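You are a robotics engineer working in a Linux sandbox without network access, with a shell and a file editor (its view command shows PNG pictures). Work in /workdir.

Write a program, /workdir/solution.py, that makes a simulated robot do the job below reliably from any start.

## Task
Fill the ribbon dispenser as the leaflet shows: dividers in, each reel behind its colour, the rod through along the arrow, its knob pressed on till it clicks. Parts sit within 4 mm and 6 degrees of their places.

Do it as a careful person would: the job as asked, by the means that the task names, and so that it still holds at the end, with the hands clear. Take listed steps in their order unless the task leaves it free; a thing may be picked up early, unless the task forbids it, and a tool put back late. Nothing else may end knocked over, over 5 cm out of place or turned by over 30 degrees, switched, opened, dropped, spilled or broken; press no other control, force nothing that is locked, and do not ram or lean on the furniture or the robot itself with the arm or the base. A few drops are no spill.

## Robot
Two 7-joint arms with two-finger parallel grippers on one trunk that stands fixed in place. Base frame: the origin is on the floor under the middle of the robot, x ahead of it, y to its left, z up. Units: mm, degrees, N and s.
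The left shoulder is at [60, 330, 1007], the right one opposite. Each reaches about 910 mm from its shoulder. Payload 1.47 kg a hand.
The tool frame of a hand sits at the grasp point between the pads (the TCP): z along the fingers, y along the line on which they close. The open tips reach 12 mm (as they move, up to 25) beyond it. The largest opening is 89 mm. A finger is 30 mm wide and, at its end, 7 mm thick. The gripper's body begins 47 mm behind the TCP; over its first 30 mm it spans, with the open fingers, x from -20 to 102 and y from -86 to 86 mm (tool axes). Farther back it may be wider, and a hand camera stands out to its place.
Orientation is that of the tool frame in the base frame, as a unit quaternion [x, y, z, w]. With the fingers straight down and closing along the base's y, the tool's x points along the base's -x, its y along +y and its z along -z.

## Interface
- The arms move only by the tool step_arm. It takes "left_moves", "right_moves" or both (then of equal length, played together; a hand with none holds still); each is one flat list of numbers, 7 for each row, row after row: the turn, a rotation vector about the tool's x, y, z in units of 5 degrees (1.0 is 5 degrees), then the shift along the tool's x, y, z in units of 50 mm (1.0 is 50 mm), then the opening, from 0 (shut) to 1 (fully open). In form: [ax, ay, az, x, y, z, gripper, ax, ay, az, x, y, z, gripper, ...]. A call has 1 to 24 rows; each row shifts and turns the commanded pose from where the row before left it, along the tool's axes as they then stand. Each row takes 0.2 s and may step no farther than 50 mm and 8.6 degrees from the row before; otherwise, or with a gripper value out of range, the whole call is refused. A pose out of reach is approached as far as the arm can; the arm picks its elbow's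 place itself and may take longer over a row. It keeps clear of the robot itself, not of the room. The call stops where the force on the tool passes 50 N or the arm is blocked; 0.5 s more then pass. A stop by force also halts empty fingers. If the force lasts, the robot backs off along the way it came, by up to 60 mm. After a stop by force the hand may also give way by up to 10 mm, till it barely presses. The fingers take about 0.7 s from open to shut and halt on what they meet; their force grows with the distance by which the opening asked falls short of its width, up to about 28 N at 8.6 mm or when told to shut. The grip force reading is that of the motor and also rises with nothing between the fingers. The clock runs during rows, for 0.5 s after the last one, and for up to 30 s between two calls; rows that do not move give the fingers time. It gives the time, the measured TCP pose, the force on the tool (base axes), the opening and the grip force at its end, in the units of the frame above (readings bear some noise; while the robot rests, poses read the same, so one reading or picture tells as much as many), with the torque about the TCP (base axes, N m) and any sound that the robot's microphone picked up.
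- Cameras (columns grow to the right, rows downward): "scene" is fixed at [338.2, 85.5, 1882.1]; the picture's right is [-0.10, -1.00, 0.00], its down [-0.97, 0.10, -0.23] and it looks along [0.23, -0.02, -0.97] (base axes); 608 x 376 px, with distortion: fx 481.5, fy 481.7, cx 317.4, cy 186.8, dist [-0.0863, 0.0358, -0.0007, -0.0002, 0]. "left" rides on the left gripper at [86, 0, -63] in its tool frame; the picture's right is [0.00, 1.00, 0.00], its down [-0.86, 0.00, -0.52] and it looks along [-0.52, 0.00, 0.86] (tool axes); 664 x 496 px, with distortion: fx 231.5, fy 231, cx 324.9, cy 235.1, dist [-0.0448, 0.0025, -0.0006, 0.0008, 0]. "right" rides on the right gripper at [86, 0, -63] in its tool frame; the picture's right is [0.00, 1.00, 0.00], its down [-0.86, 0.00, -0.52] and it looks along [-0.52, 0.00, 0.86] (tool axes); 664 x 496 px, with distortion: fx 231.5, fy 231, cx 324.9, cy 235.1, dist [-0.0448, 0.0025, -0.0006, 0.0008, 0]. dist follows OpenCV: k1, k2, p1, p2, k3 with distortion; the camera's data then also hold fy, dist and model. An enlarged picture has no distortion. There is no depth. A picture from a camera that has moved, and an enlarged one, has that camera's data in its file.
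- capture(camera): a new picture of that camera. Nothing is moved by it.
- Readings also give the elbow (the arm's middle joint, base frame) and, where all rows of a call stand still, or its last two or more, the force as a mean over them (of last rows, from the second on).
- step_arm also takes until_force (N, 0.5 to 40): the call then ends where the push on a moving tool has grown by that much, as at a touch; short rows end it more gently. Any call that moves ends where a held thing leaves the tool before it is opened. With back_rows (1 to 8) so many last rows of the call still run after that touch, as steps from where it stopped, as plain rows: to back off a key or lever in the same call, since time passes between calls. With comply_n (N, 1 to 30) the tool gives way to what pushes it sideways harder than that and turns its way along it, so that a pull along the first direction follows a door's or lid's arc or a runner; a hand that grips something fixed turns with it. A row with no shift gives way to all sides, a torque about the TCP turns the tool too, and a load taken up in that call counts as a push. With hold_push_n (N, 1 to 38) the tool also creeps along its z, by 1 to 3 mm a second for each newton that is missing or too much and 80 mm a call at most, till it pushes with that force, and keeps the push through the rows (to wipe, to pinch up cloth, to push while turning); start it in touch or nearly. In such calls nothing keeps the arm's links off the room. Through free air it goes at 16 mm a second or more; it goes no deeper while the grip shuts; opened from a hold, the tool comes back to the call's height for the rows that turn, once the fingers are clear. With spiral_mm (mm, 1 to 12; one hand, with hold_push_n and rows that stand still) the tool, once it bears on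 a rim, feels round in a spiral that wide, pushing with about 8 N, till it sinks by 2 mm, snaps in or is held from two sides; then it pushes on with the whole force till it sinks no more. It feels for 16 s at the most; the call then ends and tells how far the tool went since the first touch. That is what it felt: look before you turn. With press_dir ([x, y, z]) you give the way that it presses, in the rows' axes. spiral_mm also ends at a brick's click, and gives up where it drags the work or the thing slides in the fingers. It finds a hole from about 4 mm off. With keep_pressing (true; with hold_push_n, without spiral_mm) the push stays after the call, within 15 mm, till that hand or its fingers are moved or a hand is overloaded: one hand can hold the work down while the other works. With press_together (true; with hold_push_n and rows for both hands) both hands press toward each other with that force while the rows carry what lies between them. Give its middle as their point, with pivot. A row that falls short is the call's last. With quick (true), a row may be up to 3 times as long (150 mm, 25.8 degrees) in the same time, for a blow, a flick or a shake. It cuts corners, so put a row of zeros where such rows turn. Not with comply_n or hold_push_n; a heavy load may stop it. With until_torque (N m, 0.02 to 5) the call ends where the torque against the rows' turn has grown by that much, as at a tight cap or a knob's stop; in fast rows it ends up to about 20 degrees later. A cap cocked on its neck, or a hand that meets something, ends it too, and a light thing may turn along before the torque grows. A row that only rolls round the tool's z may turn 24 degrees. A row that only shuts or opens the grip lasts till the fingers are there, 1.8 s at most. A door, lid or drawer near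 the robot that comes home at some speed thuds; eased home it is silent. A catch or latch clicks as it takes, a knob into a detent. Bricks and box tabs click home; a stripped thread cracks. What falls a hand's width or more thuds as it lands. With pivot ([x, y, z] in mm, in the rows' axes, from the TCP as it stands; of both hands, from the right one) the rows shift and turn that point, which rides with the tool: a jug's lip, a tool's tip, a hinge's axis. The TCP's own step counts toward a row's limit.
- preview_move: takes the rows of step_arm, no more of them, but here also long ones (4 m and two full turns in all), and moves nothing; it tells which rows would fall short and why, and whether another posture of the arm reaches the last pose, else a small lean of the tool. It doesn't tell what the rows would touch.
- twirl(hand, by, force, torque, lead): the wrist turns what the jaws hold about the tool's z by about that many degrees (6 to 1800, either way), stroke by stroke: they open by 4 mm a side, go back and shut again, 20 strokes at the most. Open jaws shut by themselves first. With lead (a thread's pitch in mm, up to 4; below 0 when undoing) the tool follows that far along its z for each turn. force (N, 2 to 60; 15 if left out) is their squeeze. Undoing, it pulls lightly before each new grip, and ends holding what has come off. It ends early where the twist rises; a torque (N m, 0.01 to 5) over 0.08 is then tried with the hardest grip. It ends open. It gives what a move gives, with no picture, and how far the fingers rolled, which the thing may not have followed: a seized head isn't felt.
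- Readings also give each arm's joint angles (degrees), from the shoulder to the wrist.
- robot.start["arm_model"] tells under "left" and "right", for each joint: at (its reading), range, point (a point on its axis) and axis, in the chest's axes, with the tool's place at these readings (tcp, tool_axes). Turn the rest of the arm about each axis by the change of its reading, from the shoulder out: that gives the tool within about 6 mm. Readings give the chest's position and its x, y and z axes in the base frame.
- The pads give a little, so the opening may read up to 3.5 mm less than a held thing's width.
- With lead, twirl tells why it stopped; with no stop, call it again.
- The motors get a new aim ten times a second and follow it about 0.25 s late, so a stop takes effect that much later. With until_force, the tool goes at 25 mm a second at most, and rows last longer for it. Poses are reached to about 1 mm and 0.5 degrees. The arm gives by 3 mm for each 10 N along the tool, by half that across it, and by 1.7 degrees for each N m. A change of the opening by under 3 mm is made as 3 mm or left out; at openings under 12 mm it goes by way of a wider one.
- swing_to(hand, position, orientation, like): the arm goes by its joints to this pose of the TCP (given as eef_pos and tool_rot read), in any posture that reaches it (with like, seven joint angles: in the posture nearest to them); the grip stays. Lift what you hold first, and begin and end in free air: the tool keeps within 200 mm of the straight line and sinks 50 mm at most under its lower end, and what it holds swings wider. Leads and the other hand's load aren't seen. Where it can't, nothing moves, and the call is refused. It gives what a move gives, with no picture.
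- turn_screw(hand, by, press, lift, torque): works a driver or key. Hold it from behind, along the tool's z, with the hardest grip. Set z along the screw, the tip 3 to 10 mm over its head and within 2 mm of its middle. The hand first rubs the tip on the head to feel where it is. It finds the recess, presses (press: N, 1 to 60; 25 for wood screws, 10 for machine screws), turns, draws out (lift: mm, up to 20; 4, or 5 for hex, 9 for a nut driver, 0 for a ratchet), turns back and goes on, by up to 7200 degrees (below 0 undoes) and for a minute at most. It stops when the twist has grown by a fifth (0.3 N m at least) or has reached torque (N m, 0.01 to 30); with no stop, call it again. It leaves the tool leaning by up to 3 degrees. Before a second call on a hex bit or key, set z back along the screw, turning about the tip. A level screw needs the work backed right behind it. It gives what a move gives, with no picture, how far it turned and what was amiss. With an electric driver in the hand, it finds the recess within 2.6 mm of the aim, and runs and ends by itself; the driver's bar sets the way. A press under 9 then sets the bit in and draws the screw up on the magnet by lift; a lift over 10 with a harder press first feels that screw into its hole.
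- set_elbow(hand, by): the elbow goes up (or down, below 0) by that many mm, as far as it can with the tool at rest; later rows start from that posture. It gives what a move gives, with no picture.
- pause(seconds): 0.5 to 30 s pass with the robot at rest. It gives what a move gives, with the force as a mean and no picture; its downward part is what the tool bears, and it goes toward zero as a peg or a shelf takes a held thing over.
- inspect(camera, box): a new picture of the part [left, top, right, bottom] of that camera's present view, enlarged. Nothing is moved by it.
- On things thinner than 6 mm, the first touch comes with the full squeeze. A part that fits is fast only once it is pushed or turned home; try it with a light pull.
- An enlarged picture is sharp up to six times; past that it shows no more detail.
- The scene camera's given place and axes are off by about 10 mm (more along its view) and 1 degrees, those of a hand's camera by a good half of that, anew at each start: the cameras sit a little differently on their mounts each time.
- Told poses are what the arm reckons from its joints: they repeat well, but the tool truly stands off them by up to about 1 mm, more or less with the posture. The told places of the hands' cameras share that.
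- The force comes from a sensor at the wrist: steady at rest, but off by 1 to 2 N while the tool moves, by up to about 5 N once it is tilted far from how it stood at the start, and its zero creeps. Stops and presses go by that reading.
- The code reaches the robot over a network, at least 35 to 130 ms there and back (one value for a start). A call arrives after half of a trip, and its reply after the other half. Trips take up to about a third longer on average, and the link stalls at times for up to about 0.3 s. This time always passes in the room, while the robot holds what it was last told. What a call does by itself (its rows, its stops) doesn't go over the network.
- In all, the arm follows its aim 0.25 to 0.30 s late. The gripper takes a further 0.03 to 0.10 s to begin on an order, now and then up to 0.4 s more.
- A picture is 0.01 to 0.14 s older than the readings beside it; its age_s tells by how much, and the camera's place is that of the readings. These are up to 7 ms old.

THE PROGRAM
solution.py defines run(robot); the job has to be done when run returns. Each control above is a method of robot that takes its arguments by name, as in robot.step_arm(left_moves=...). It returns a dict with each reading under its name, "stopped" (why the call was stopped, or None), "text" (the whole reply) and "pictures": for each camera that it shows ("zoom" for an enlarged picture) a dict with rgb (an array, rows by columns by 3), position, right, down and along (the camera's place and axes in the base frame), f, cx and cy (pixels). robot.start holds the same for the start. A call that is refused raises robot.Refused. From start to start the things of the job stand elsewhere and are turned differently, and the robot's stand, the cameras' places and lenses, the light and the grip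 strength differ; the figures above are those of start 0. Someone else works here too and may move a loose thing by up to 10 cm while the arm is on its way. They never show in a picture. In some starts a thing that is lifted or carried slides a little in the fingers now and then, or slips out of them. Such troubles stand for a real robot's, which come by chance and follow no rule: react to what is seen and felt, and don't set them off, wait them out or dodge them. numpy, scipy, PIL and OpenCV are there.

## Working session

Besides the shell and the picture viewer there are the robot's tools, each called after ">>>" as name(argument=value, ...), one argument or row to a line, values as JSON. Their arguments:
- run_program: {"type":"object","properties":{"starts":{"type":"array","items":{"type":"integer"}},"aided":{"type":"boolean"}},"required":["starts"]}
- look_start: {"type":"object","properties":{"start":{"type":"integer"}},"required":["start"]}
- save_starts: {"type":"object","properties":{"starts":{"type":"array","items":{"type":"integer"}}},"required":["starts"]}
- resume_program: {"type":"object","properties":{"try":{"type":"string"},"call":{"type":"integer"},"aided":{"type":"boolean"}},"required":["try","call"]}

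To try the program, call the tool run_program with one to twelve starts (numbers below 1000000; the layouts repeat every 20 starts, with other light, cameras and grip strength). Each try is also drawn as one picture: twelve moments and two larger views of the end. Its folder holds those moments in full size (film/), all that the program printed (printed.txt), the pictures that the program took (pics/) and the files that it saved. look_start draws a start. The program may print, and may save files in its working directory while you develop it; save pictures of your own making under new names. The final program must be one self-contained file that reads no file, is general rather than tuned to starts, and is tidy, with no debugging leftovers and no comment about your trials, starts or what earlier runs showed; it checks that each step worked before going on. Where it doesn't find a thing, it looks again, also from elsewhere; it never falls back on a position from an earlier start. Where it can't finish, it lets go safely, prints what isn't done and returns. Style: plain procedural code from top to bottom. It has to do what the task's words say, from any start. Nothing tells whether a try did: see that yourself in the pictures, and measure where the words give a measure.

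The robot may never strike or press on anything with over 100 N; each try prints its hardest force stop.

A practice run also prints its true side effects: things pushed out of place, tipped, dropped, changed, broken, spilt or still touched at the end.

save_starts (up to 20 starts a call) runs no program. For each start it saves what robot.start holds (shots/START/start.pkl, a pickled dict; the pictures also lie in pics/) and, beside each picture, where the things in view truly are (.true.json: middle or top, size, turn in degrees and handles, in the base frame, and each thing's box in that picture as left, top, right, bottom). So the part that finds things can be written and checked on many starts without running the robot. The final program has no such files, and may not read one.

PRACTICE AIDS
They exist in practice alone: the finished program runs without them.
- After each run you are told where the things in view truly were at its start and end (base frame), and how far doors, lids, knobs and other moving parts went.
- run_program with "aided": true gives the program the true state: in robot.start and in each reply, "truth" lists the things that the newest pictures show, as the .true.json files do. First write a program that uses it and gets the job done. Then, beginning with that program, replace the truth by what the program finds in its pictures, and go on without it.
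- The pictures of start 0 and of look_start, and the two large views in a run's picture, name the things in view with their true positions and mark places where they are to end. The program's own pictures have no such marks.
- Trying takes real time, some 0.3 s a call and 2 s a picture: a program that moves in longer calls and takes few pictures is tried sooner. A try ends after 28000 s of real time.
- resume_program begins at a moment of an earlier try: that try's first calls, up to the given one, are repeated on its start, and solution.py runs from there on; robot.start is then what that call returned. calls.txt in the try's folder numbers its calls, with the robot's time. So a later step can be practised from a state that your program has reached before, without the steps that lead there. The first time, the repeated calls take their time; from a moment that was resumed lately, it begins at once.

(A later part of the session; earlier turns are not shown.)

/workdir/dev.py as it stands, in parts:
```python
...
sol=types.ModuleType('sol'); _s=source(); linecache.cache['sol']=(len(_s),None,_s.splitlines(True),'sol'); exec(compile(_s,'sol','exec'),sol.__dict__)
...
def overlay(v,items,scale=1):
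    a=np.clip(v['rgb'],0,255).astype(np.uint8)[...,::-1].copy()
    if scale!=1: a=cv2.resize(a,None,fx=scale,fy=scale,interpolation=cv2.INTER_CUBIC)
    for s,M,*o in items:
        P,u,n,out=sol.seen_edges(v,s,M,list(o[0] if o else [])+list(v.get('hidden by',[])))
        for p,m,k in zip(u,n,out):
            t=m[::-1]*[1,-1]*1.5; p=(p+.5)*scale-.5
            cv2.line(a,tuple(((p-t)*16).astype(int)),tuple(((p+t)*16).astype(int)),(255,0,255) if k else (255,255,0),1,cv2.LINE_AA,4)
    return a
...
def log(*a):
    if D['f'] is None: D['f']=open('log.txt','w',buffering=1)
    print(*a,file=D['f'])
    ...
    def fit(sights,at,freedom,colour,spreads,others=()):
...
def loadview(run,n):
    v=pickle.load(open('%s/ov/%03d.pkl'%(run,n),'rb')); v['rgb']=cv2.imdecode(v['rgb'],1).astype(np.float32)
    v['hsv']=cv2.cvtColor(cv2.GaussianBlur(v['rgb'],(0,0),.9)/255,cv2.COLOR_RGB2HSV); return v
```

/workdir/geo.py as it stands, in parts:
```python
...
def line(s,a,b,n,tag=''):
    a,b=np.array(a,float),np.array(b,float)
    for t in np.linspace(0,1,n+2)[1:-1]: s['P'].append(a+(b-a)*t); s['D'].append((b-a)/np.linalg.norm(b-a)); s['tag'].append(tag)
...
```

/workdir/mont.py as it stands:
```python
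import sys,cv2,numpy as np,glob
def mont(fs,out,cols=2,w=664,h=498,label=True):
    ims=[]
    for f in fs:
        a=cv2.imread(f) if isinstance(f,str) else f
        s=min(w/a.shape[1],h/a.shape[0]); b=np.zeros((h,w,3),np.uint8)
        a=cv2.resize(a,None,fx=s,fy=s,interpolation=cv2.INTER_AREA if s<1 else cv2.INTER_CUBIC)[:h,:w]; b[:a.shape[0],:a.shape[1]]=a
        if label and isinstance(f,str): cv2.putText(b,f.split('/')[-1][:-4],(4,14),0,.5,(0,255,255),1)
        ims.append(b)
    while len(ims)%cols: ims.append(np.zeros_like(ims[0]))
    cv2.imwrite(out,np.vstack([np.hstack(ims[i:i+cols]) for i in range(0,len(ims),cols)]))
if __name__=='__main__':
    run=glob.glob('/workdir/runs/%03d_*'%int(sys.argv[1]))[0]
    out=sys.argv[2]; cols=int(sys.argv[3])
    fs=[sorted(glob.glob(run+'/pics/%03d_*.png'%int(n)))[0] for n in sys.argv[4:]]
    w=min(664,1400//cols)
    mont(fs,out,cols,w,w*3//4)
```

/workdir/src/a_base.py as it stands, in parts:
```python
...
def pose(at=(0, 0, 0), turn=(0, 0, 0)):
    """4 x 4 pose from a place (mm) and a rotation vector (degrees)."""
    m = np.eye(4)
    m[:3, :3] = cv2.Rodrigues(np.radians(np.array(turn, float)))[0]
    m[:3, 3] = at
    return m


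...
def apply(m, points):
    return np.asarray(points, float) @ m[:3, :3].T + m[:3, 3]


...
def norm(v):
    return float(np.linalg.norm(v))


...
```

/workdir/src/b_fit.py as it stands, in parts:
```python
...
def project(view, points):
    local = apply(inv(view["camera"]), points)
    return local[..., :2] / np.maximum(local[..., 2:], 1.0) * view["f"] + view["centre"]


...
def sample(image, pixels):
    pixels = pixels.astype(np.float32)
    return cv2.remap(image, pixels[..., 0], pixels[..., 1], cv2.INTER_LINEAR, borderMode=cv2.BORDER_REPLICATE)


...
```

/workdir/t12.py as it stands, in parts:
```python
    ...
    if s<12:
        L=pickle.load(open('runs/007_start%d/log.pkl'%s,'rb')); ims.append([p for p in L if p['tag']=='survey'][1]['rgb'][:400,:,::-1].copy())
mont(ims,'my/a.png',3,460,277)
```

```bash
cd /workdir && python3 -c "
import glob
from mont import mont
mont(sorted(glob.glob('runs/011_start10/film/*'))[-3:-1]+sorted(glob.glob('runs/011_start6/ov/f062*')+glob.glob('runs/011_start6/ov/f063*')+glob.glob('runs/011_start6/ov/f064*')+glob.glob('runs/011_start8/ov/f055*')),'my/a.png',3,560,400)"; grep -h 'INHAND' runs/011_start*/log.txt | awk -F'[][| ]+' '{m=0; for(i=4;i<=9;i++){v=$i<0?-$i:$i; if(v>m)m=v}; if(m>1.5) print}' | head -30; grep -c snap runs/011_start*/log.txt; grep -B3 -A1 snap runs/011_start[13579]/log.txt | grep ' job l' | sed 's/.*start//; s/log.txt.*err//; s/ j .*//' 
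```

```text
  INHAND change [0.17 -0.06 -2.19|-0.00 -0.16 0.01]
  INHAND change [-0.06 0.06 -4.33|-0.45 0.03 0.03]
  INHAND change [0.66 -0.10 -2.46|-0.00 -0.04 0.04]
  INHAND change [-0.04 -0.10 -4.32|-2.55 0.08 0.03]
  INHAND change [0.01 -0.41 -3.78|-0.61 0.03 0.01]
  INHAND change [-1.70 -0.02 -3.30|-0.00 3.75 -0.01]
  INHAND change [0.95 -2.46 1.19|-0.00 -3.85 0.34]
  INHAND change [-0.00 0.30 -3.19|0.21 0.03 -0.00]
  INHAND change [-0.04 0.41 -3.18|0.34 0.04 0.06]
  INHAND change [0.08 -0.02 -1.70|0.00 0.04 -0.00]
  INHAND change [-0.00 0.15 -2.62|0.13 0.05 0.01]
  INHAND change [-0.09 -0.04 -1.97|0.00 -0.02 0.03]
  INHAND change [3.30 -0.03 -1.69|0.00 0.01 0.03]
runs/011_start1/log.txt:1
runs/011_start10/log.txt:0
runs/011_start2/log.txt:1
runs/011_start3/log.txt:1
runs/011_start4/log.txt:1
runs/011_start5/log.txt:1
runs/011_start6/log.txt:0
runs/011_start7/log.txt:1
runs/011_start8/log.txt:0
runs/011_start9/log.txt:1
1/ [-0.11  3.44 -0.21] [0.34 0.22 0.12] w 21.7 F [-0.7, 6.4, 0.3]
1/ [ 0.21  2.94 -1.31] [0.42 0.14 0.12] w 21.7 F [0.0, 11.7, 1.4]
3/ [ 1.1   5.26 -0.22] [0.52 0.15 0.16] w 21.6 F [0.2, 7.6, 0.4]
3/ [ 1.24  3.86 -1.12] [ 0.44 -0.09  0.32] w 21.6 F [0.5, 13.1, 0.4]
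5/ [ 0.79  4.93 -0.49] [0.15 0.18 0.3 ] w 21.7 F [-0.1, 6.4, -0.2]
5/ [ 1.18  3.73 -1.08] [0.64 0.02 0.38] w 21.7 F [0.5, 13.1, 1.3]
7/ [ 1.06  3.5  -0.57] [ 0.31 -0.25  0.19] w 21.6 F [1.1, 8.6, -0.1]
7/ [ 0.27  3.   -0.87] [ 0.31 -0.25  0.19] w 21.6 F [0.6, 12.6, 0.5]
9/ [ 0.98  4.2  -1.11] [0.51 0.16 0.29] w 21.5 F [0.2, 11.4, 1.7]
9/ [ 1.11  3.   -1.31] [ 0.35  0.16 -0.11] w 21.5 F [0.5, 15.3, 1.3]
```

View /workdir/my/a.png

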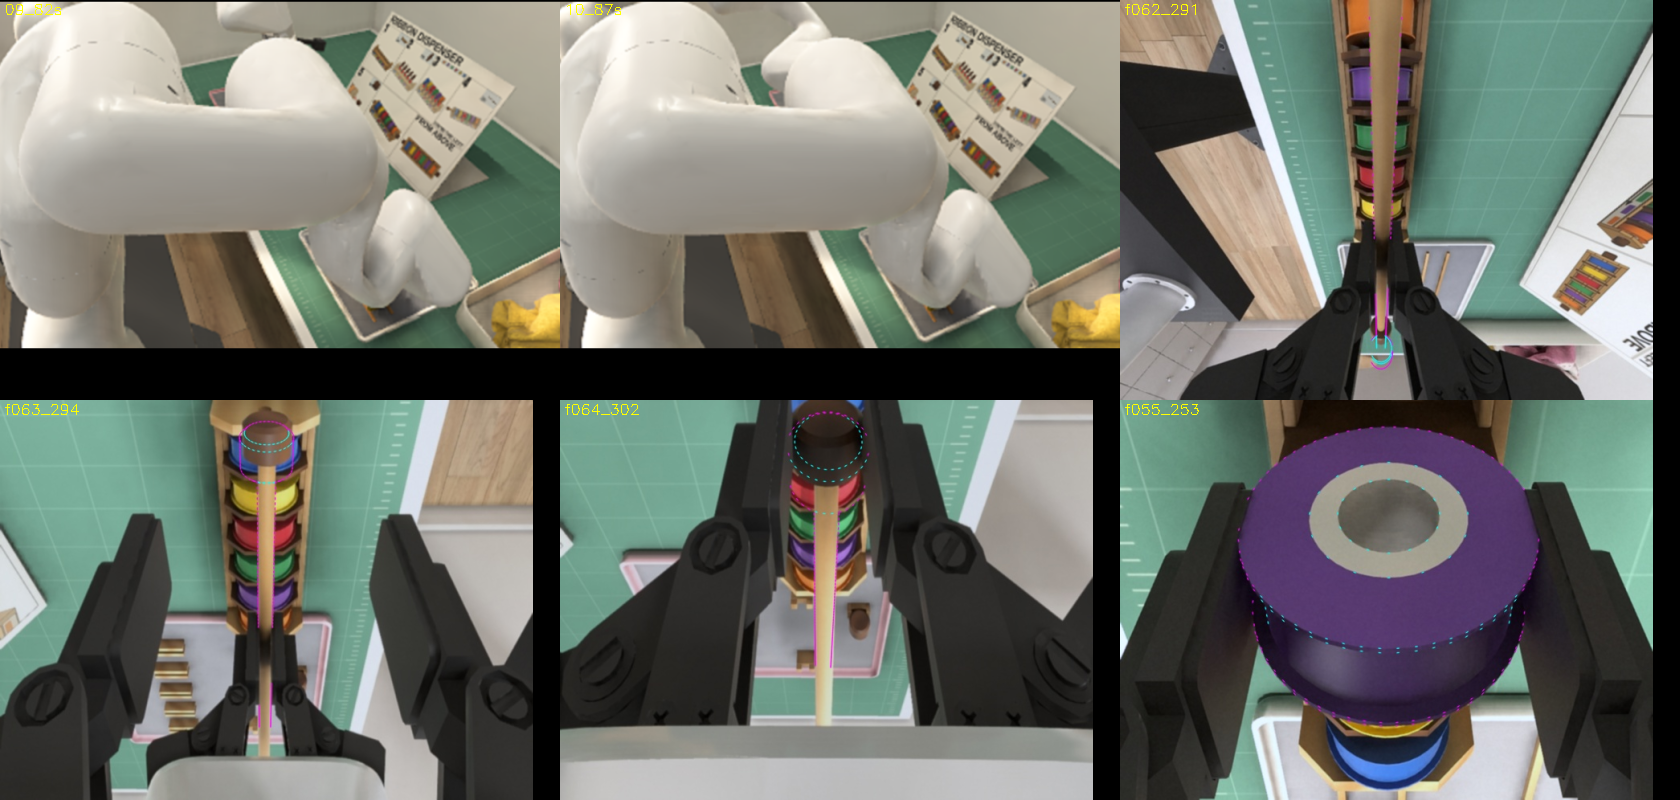

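```bash
cd /workdir && for s in 1 2 3 4 5 6 7 8 9; do echo "$s: $(grep -h 'INHAND' runs/011_start$s/log.txt | awk -F'[][| ]+' '{m=0; for(i=4;i<=9;i++){v=$i<0?-$i:$i; if(v>m)m=v}; if(m>1.2) printf "#%d(%s %s %s r%s %s) ",NR,$4,$5,$6,$7,$8; else printf ". "}')"; done; for s in 1 2 3 4 5 6 7 8 9 10; do echo "$s: $(grep -h 'TRUE.*\(frame\|tray\)' runs/011_start$s/log.txt | head -6| sed 's/   TRUE //; s/dispenser //; s/\.0//g; s/ parts tray\| reel tray//' | tr '\n' ';')"; done; grep -h 'fit.* pick' runs/011_start*/log.txt | awk '{print $3,$6}' | sort | awk '{a[$1]=a[$1]" "$2} END{for(k in a) print k, substr(a[k],1,100)}'
```

```text
1: . . . . . . . . . . . . . . . . 
2: . . . . . . . . #9(0.17 -0.06 -2.19 r-0.00 -0.16) . . . . . . . 
3: . #2(-0.06 0.06 -4.33 r-0.45 0.03) . . . #6(0.66 -0.10 -2.46 r-0.00 -0.04) . . . . . . . . . #16(0.61 -0.07 0.87 r0.00 -1.31) 
4: . . . . . . . . . . . . #13(0.37 0.07 -1.29 r0.00 0.50) . . . 
5: . . . #4(-0.04 -0.10 -4.32 r-2.55 0.08) . . . . . . . . . . . . 
6: #1(0.01 -0.41 -3.78 r-0.61 0.03) . . . . . . . . . . #12(-0.09 0.01 0.25 r0.00 -1.41) #13(-1.70 -0.02 -3.30 r-0.00 3.75) #14(-0.30 -0.03 -0.80 r-0.00 1.41) #15(0.95 -2.46 1.19 r-0.00 -3.85) 
7: #1(-0.00 0.30 -3.19 r0.21 0.03) . . . #5(-0.04 0.41 -3.18 r0.34 0.04) . . . . . #11(0.08 -0.02 -1.70 r0.00 0.04) . . . . . 
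8: . . . . #5(-0.00 0.15 -2.62 r0.13 0.05) . #7(-0.09 -0.04 -1.97 r0.00 -0.02) . . #10(3.30 -0.03 -1.69 r0.00 0.01) 
9: . . . . . . . . . . . . . . . . 
1: 4 frame [464, 3, 768] -168 0 new;4 pink [485, 230, 752] -90 0 new;4 white [467, -341, 746] -92 0 new;43 frame [451, -62, 768] 90 0 was [464.   3. 768.];349 frame [451, -82, 768] 90 0 was [451. -62. 768.];353 frame [441, -78, 821] 88 28 was [451. -82. 768.];
2: 4 frame [521, 53, 768] -1 0 new;4 pink [535, 330, 752] -90 0 new;4 white [517, -260, 746] -90 0 new;43 frame [475, 26, 768] 90 0 was [521.  53. 768.];350 frame [476, 1, 768] 90 0 was [475.  26. 768.];354 frame [466, 6, 819] 87 27 was [476.   1. 768.];
3: 4 frame [538, -88, 768] 14 0 new;4 pink [585, 180, 752] -90 0 new;4 white [580, -410, 746] -90 0 new;43 frame [525, -125, 768] 90 0 was [538. -88. 768.];350 frame [526, -150, 768] 89 0 was [ 525. -125.  768.];354 frame [515, -144, 821] 88 27 was [ 526. -150.  768.];
4: 4 frame [541, 82, 768] -20 0 new;4 pink [579, 377, 752] -93 0 new;4 white [571, -195, 746] -90 0 new;43 frame [519, 83, 768] 90 0 was [541.  82. 768.];353 frame [523, 55, 768] 91 0 was [519.  83. 768.];357 frame [515, 58, 819] 88 27 was [523.  55. 768.];
5: 4 frame [461, -109, 768] -173 0 new;4 pink [485, 180, 752] -90 0 new;4 white [470, -398, 746] -94 0 new;43 frame [450, -116, 768] 90 0 was [ 461. -109.  768.];324 frame [450, -88, 768] 90 0 was [ 450. -116.  768.];350 frame [451, -140, 768] 90 0 was [450. -88. 768.];
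6: 4 frame [566, -27, 768] 117 0 new;4 pink [585, 280, 752] -90 0 new;4 white [580, -310, 746] -90 0 new;43 frame [523, -24, 768] 90 0 was [566. -27. 768.];318 frame [524, 17, 768] 90 0 was [523. -24. 768.];320 frame [526, 87, 768] 88 0 was [524.  17. 768.];
7: 4 frame [638, -136, 768] -31 0 new;4 pink [685, 180, 752] -90 0 new;20 white [692, -397, 746] -89 0 new;43 frame [574, -117, 768] 90 0 was [ 638. -136.  768.];351 frame [576, -145, 768] 90 0 was [ 574. -117.  768.];355 frame [567, -140, 821] 88 27 was [ 576. -145.  768.];
8: 4 frame [574, -89, 768] -10 0 new;4 pink [635, 230, 752] -90 0 new;4 white [634, -339, 746] -90 0 new;43 frame [574, -63, 768] 90 0 was [574. -89. 768.];
9: 4 frame [488, -119, 768] -76 0 new;4 pink [485, 181, 752] -91 0 new;4 white [468, -400, 746] -88 0 new;44 frame [450, -119, 768] 90 0 was [ 488. -119.  768.];352 frame [452, -139, 768] 90 0 was [ 450. -119.  768.];356 frame [442, -135, 821] 88 27 was [ 452. -139.  768.];
10: 4 frame [467, 32, 768] 102 0 new;4 pink [531, 334, 752] -91 0 new;4 white [549, -254, 746] -90 0 new;
DIVIDER  q0.77 q0.84 q0.85 q0.86 q0.92 q0.95 q0.95 q0.95 q0.95 q0.95 q0.95 q0.96 q0.96 q0.96 q0.96 q0.96 q0.
KNOB  q0.00 q0.99 q0.99 q0.99 q0.99 q1.00 q1.00 q1.00
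ROD  q0.55 q0.59 q0.70 q0.73 q0.74 q0.78 q0.79 q0.81 q0.84 q0.85 q0.86 q0.86 q0.86 q0.87 q0.88 q0.88
REEL  q0.85 q0.86 q0.88 q0.89 q0.90 q0.90 q0.91 q0.92 q0.93 q0.94 q0.94 q0.94 q0.95 q0.96 q0.96 q0.96 q0.
```

```bash
cd /workdir && python3 -c "
import pickle
L=pickle.load(open('runs/007_start0/log.pkl','rb'))
print(type(L),len(L)); e=L[0] if isinstance(L,list) else L
print(e.keys() if isinstance(e,dict) else type(e))
for i,e in enumerate(L): print(i,{k:(v if isinstance(v,(str,int)) else '') for k,v in e.items() if k in('tag','name','hand','cam')},end='; ')
" | cut -c1-1500; python3 - <<'EOF'
import sys; sys.path.insert(0,'/workdir')
from dev import *
import glob
L=[]
for s in (4,7,2):
    for f in sorted(glob.glob('/workdir/runs/011_start%d/ov/*.pkl'%s)):
        v=loadview('/workdir/runs/011_start%d'%s,int(f[-7:-4]))
        if abs(v['tool'][2,3]-1050)<5:
            n='/workdir/my/t%d.jpg'%len(L); cv2.imwrite(n,np.clip(v['rgb'],0,255)[...,::-1].astype(np.uint8)); L.append(n); print(s,f[-7:-4],v['f'],v['centre'],v['camera'][:3,3])
mont(L,'/workdir/my/a.png',2,664,498)
EOF
```

```text
<class 'list'> 24
dict_keys(['position', 'right', 'down', 'along', 'f', 'cx', 'cy', 'fy', 'dist', 'model', 'age_s', 'rgb', 'tool', 'tag', 'hand', 'truth', 'box', 'w'])
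0 {'tag': 'survey', 'hand': 'left'}; 1 {'tag': 'finger', 'hand': 'left'}; 2 {'tag': 'finger', 'hand': 'left'}; 3 {'tag': 'fingerz', 'hand': 'left'}; 4 {'tag': 'finger', 'hand': 'left'}; 5 {'tag': 'fingerz', 'hand': 'left'}; 6 {'tag': 'survey', 'hand': 'right'}; 7 {'tag': 'finger', 'hand': 'right'}; 8 {'tag': 'finger', 'hand': 'right'}; 9 {'tag': 'fingerz', 'hand': 'right'}; 10 {'tag': 'finger', 'hand': 'right'}; 11 {'tag': 'fingerz', 'hand': 'right'}; 12 {'tag': 'tray', 'hand': 'left'}; 13 {'tag': 'trayz', 'hand': 'left'}; 14 {'tag': 'frame', 'hand': 'left'}; 15 {'tag': 'frame', 'hand': 'left'}; 16 {'tag': 'frame', 'hand': 'left'}; 17 {'tag': 'frame', 'hand': 'left'}; 18 {'tag': 'tray', 'hand': 'right'}; 19 {'tag': 'trayz', 'hand': 'right'}; 20 {'tag': 'frame', 'hand': 'right'}; 21 {'tag': 'frame', 'hand': 'right'}; 22 {'tag': 'frame', 'hand': 'right'}; 23 {'tag': 'frame', 'hand': 'right'}; 
4 014 195.2 [325.9 233.5] [ 547.95  231.9  1146.89]
4 030 195.2 [325.9 233.5] [ 549.5  -230.41 1142.81]
7 014 195.2 [325.9 233.5] [ 553.08  228.2  1146.87]
7 030 195.2 [325.9 233.5] [ 551.53 -236.43 1141.13]
2 014 195.2 [325.9 233.5] [ 549.65  230.73 1143.29]
2 030 195.2 [325.9 233.5] [ 548.77 -228.52 1153.14]
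```

View /workdir/my/a.png

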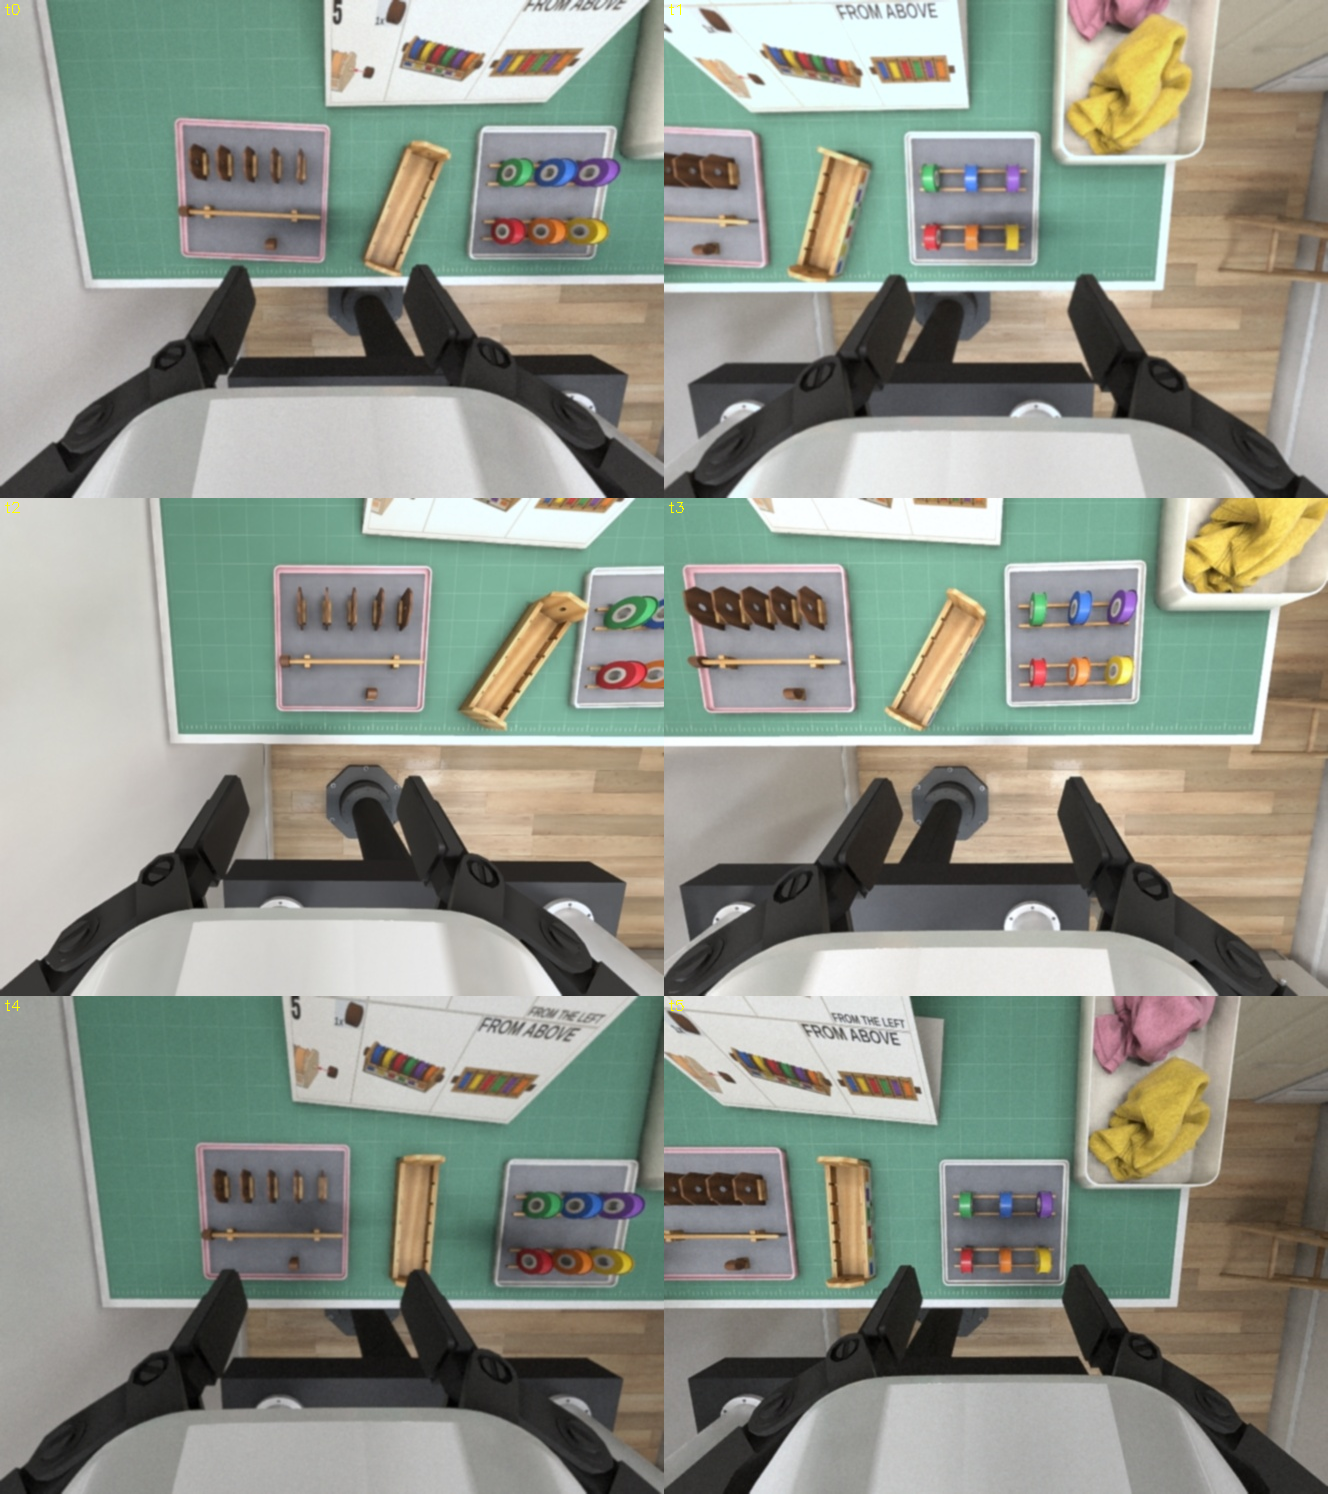

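```bash
cd /workdir && python3 - <<'EOF'
import pickle,glob
from dev import *
L=[]
for s in (0,3,5):
    E=pickle.load(open('runs/007_start%d/log.pkl'%s,'rb'))
    best=None
    for e in E:
        if e['tag']!='frame': continue
        t=[t for t in e['truth'] if 'frame' in t['name']]
        if not t: continue
        F=pose((*t[0]['centre'][:2],776),(0,0,t[0]['yaw'])); eye=apply(inv(F),e['position']); sc=-eye[1]/norm(eye)
        if best is None or sc>best[0]: best=(sc,e,F)
    sc,e,F=best; C=pose(e['position']); C[:3,:3]=np.array([e['right'],e['down'],e['along']]).T
    rgb=e['rgb'] if e['rgb'].ndim==3 else cv2.imdecode(e['rgb'],1)
    v=dict(camera=C,f=e['f'],centre=np.array([e['cx'],e['cy']]),rgb=rgb.astype(np.float32),hidden=[])
    M,q=None,0
    v.update({'tints':{},'hsv':cv2.cvtColor(v['rgb']/255,cv2.COLOR_RGB2HSV),'hidden by':[]})
    M,q=sol.fit([(v,FRAME)],F,(4,4,3,.5,.5,3),'frame',(5,3,2,1.3,.8,.5,.3,.25)); print(s,sc,q,e.get('dist'),e['f'])
    X,Z=np.meshgrid(np.arange(-130,130,.2),np.arange(25,-40,-.2)); P=np.stack([X,X*0-37,Z],-1)
    im=sample(v['rgb'],project(v,apply(M,P))).astype(np.uint8)[...,::-1].copy()
    for x in range(-120,121,20): cv2.putText(im,str(x),(int((x+130)*5)-10,322),0,.4,(255,0,255)); cv2.line(im,(int((x+130)*5),300),(int((x+130)*5),310),(255,0,255))
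    for z in range(-35,20,5): cv2.putText(im,'-'+str(z),(0,int((25-z)*5)+4),0,.4,(255,0,255))
    L.append(im)
K=[cv2.resize(cv2.imread(f),(325,244)) for s in (1,2,3,4) for f in glob.glob('runs/011_start%d/ov/f072*'%s)[:1]]
cv2.imwrite('my/a.png',np.vstack(L+[np.hstack(K)]))
EOF
```

```text
0 0.40616003938449863 0.6190476190476191 None 472.5
3 0.44190105412292857 0.2925170068027211 None 468.5
5 0.45289909536335377 0.5238095238095238 None 470.6
```

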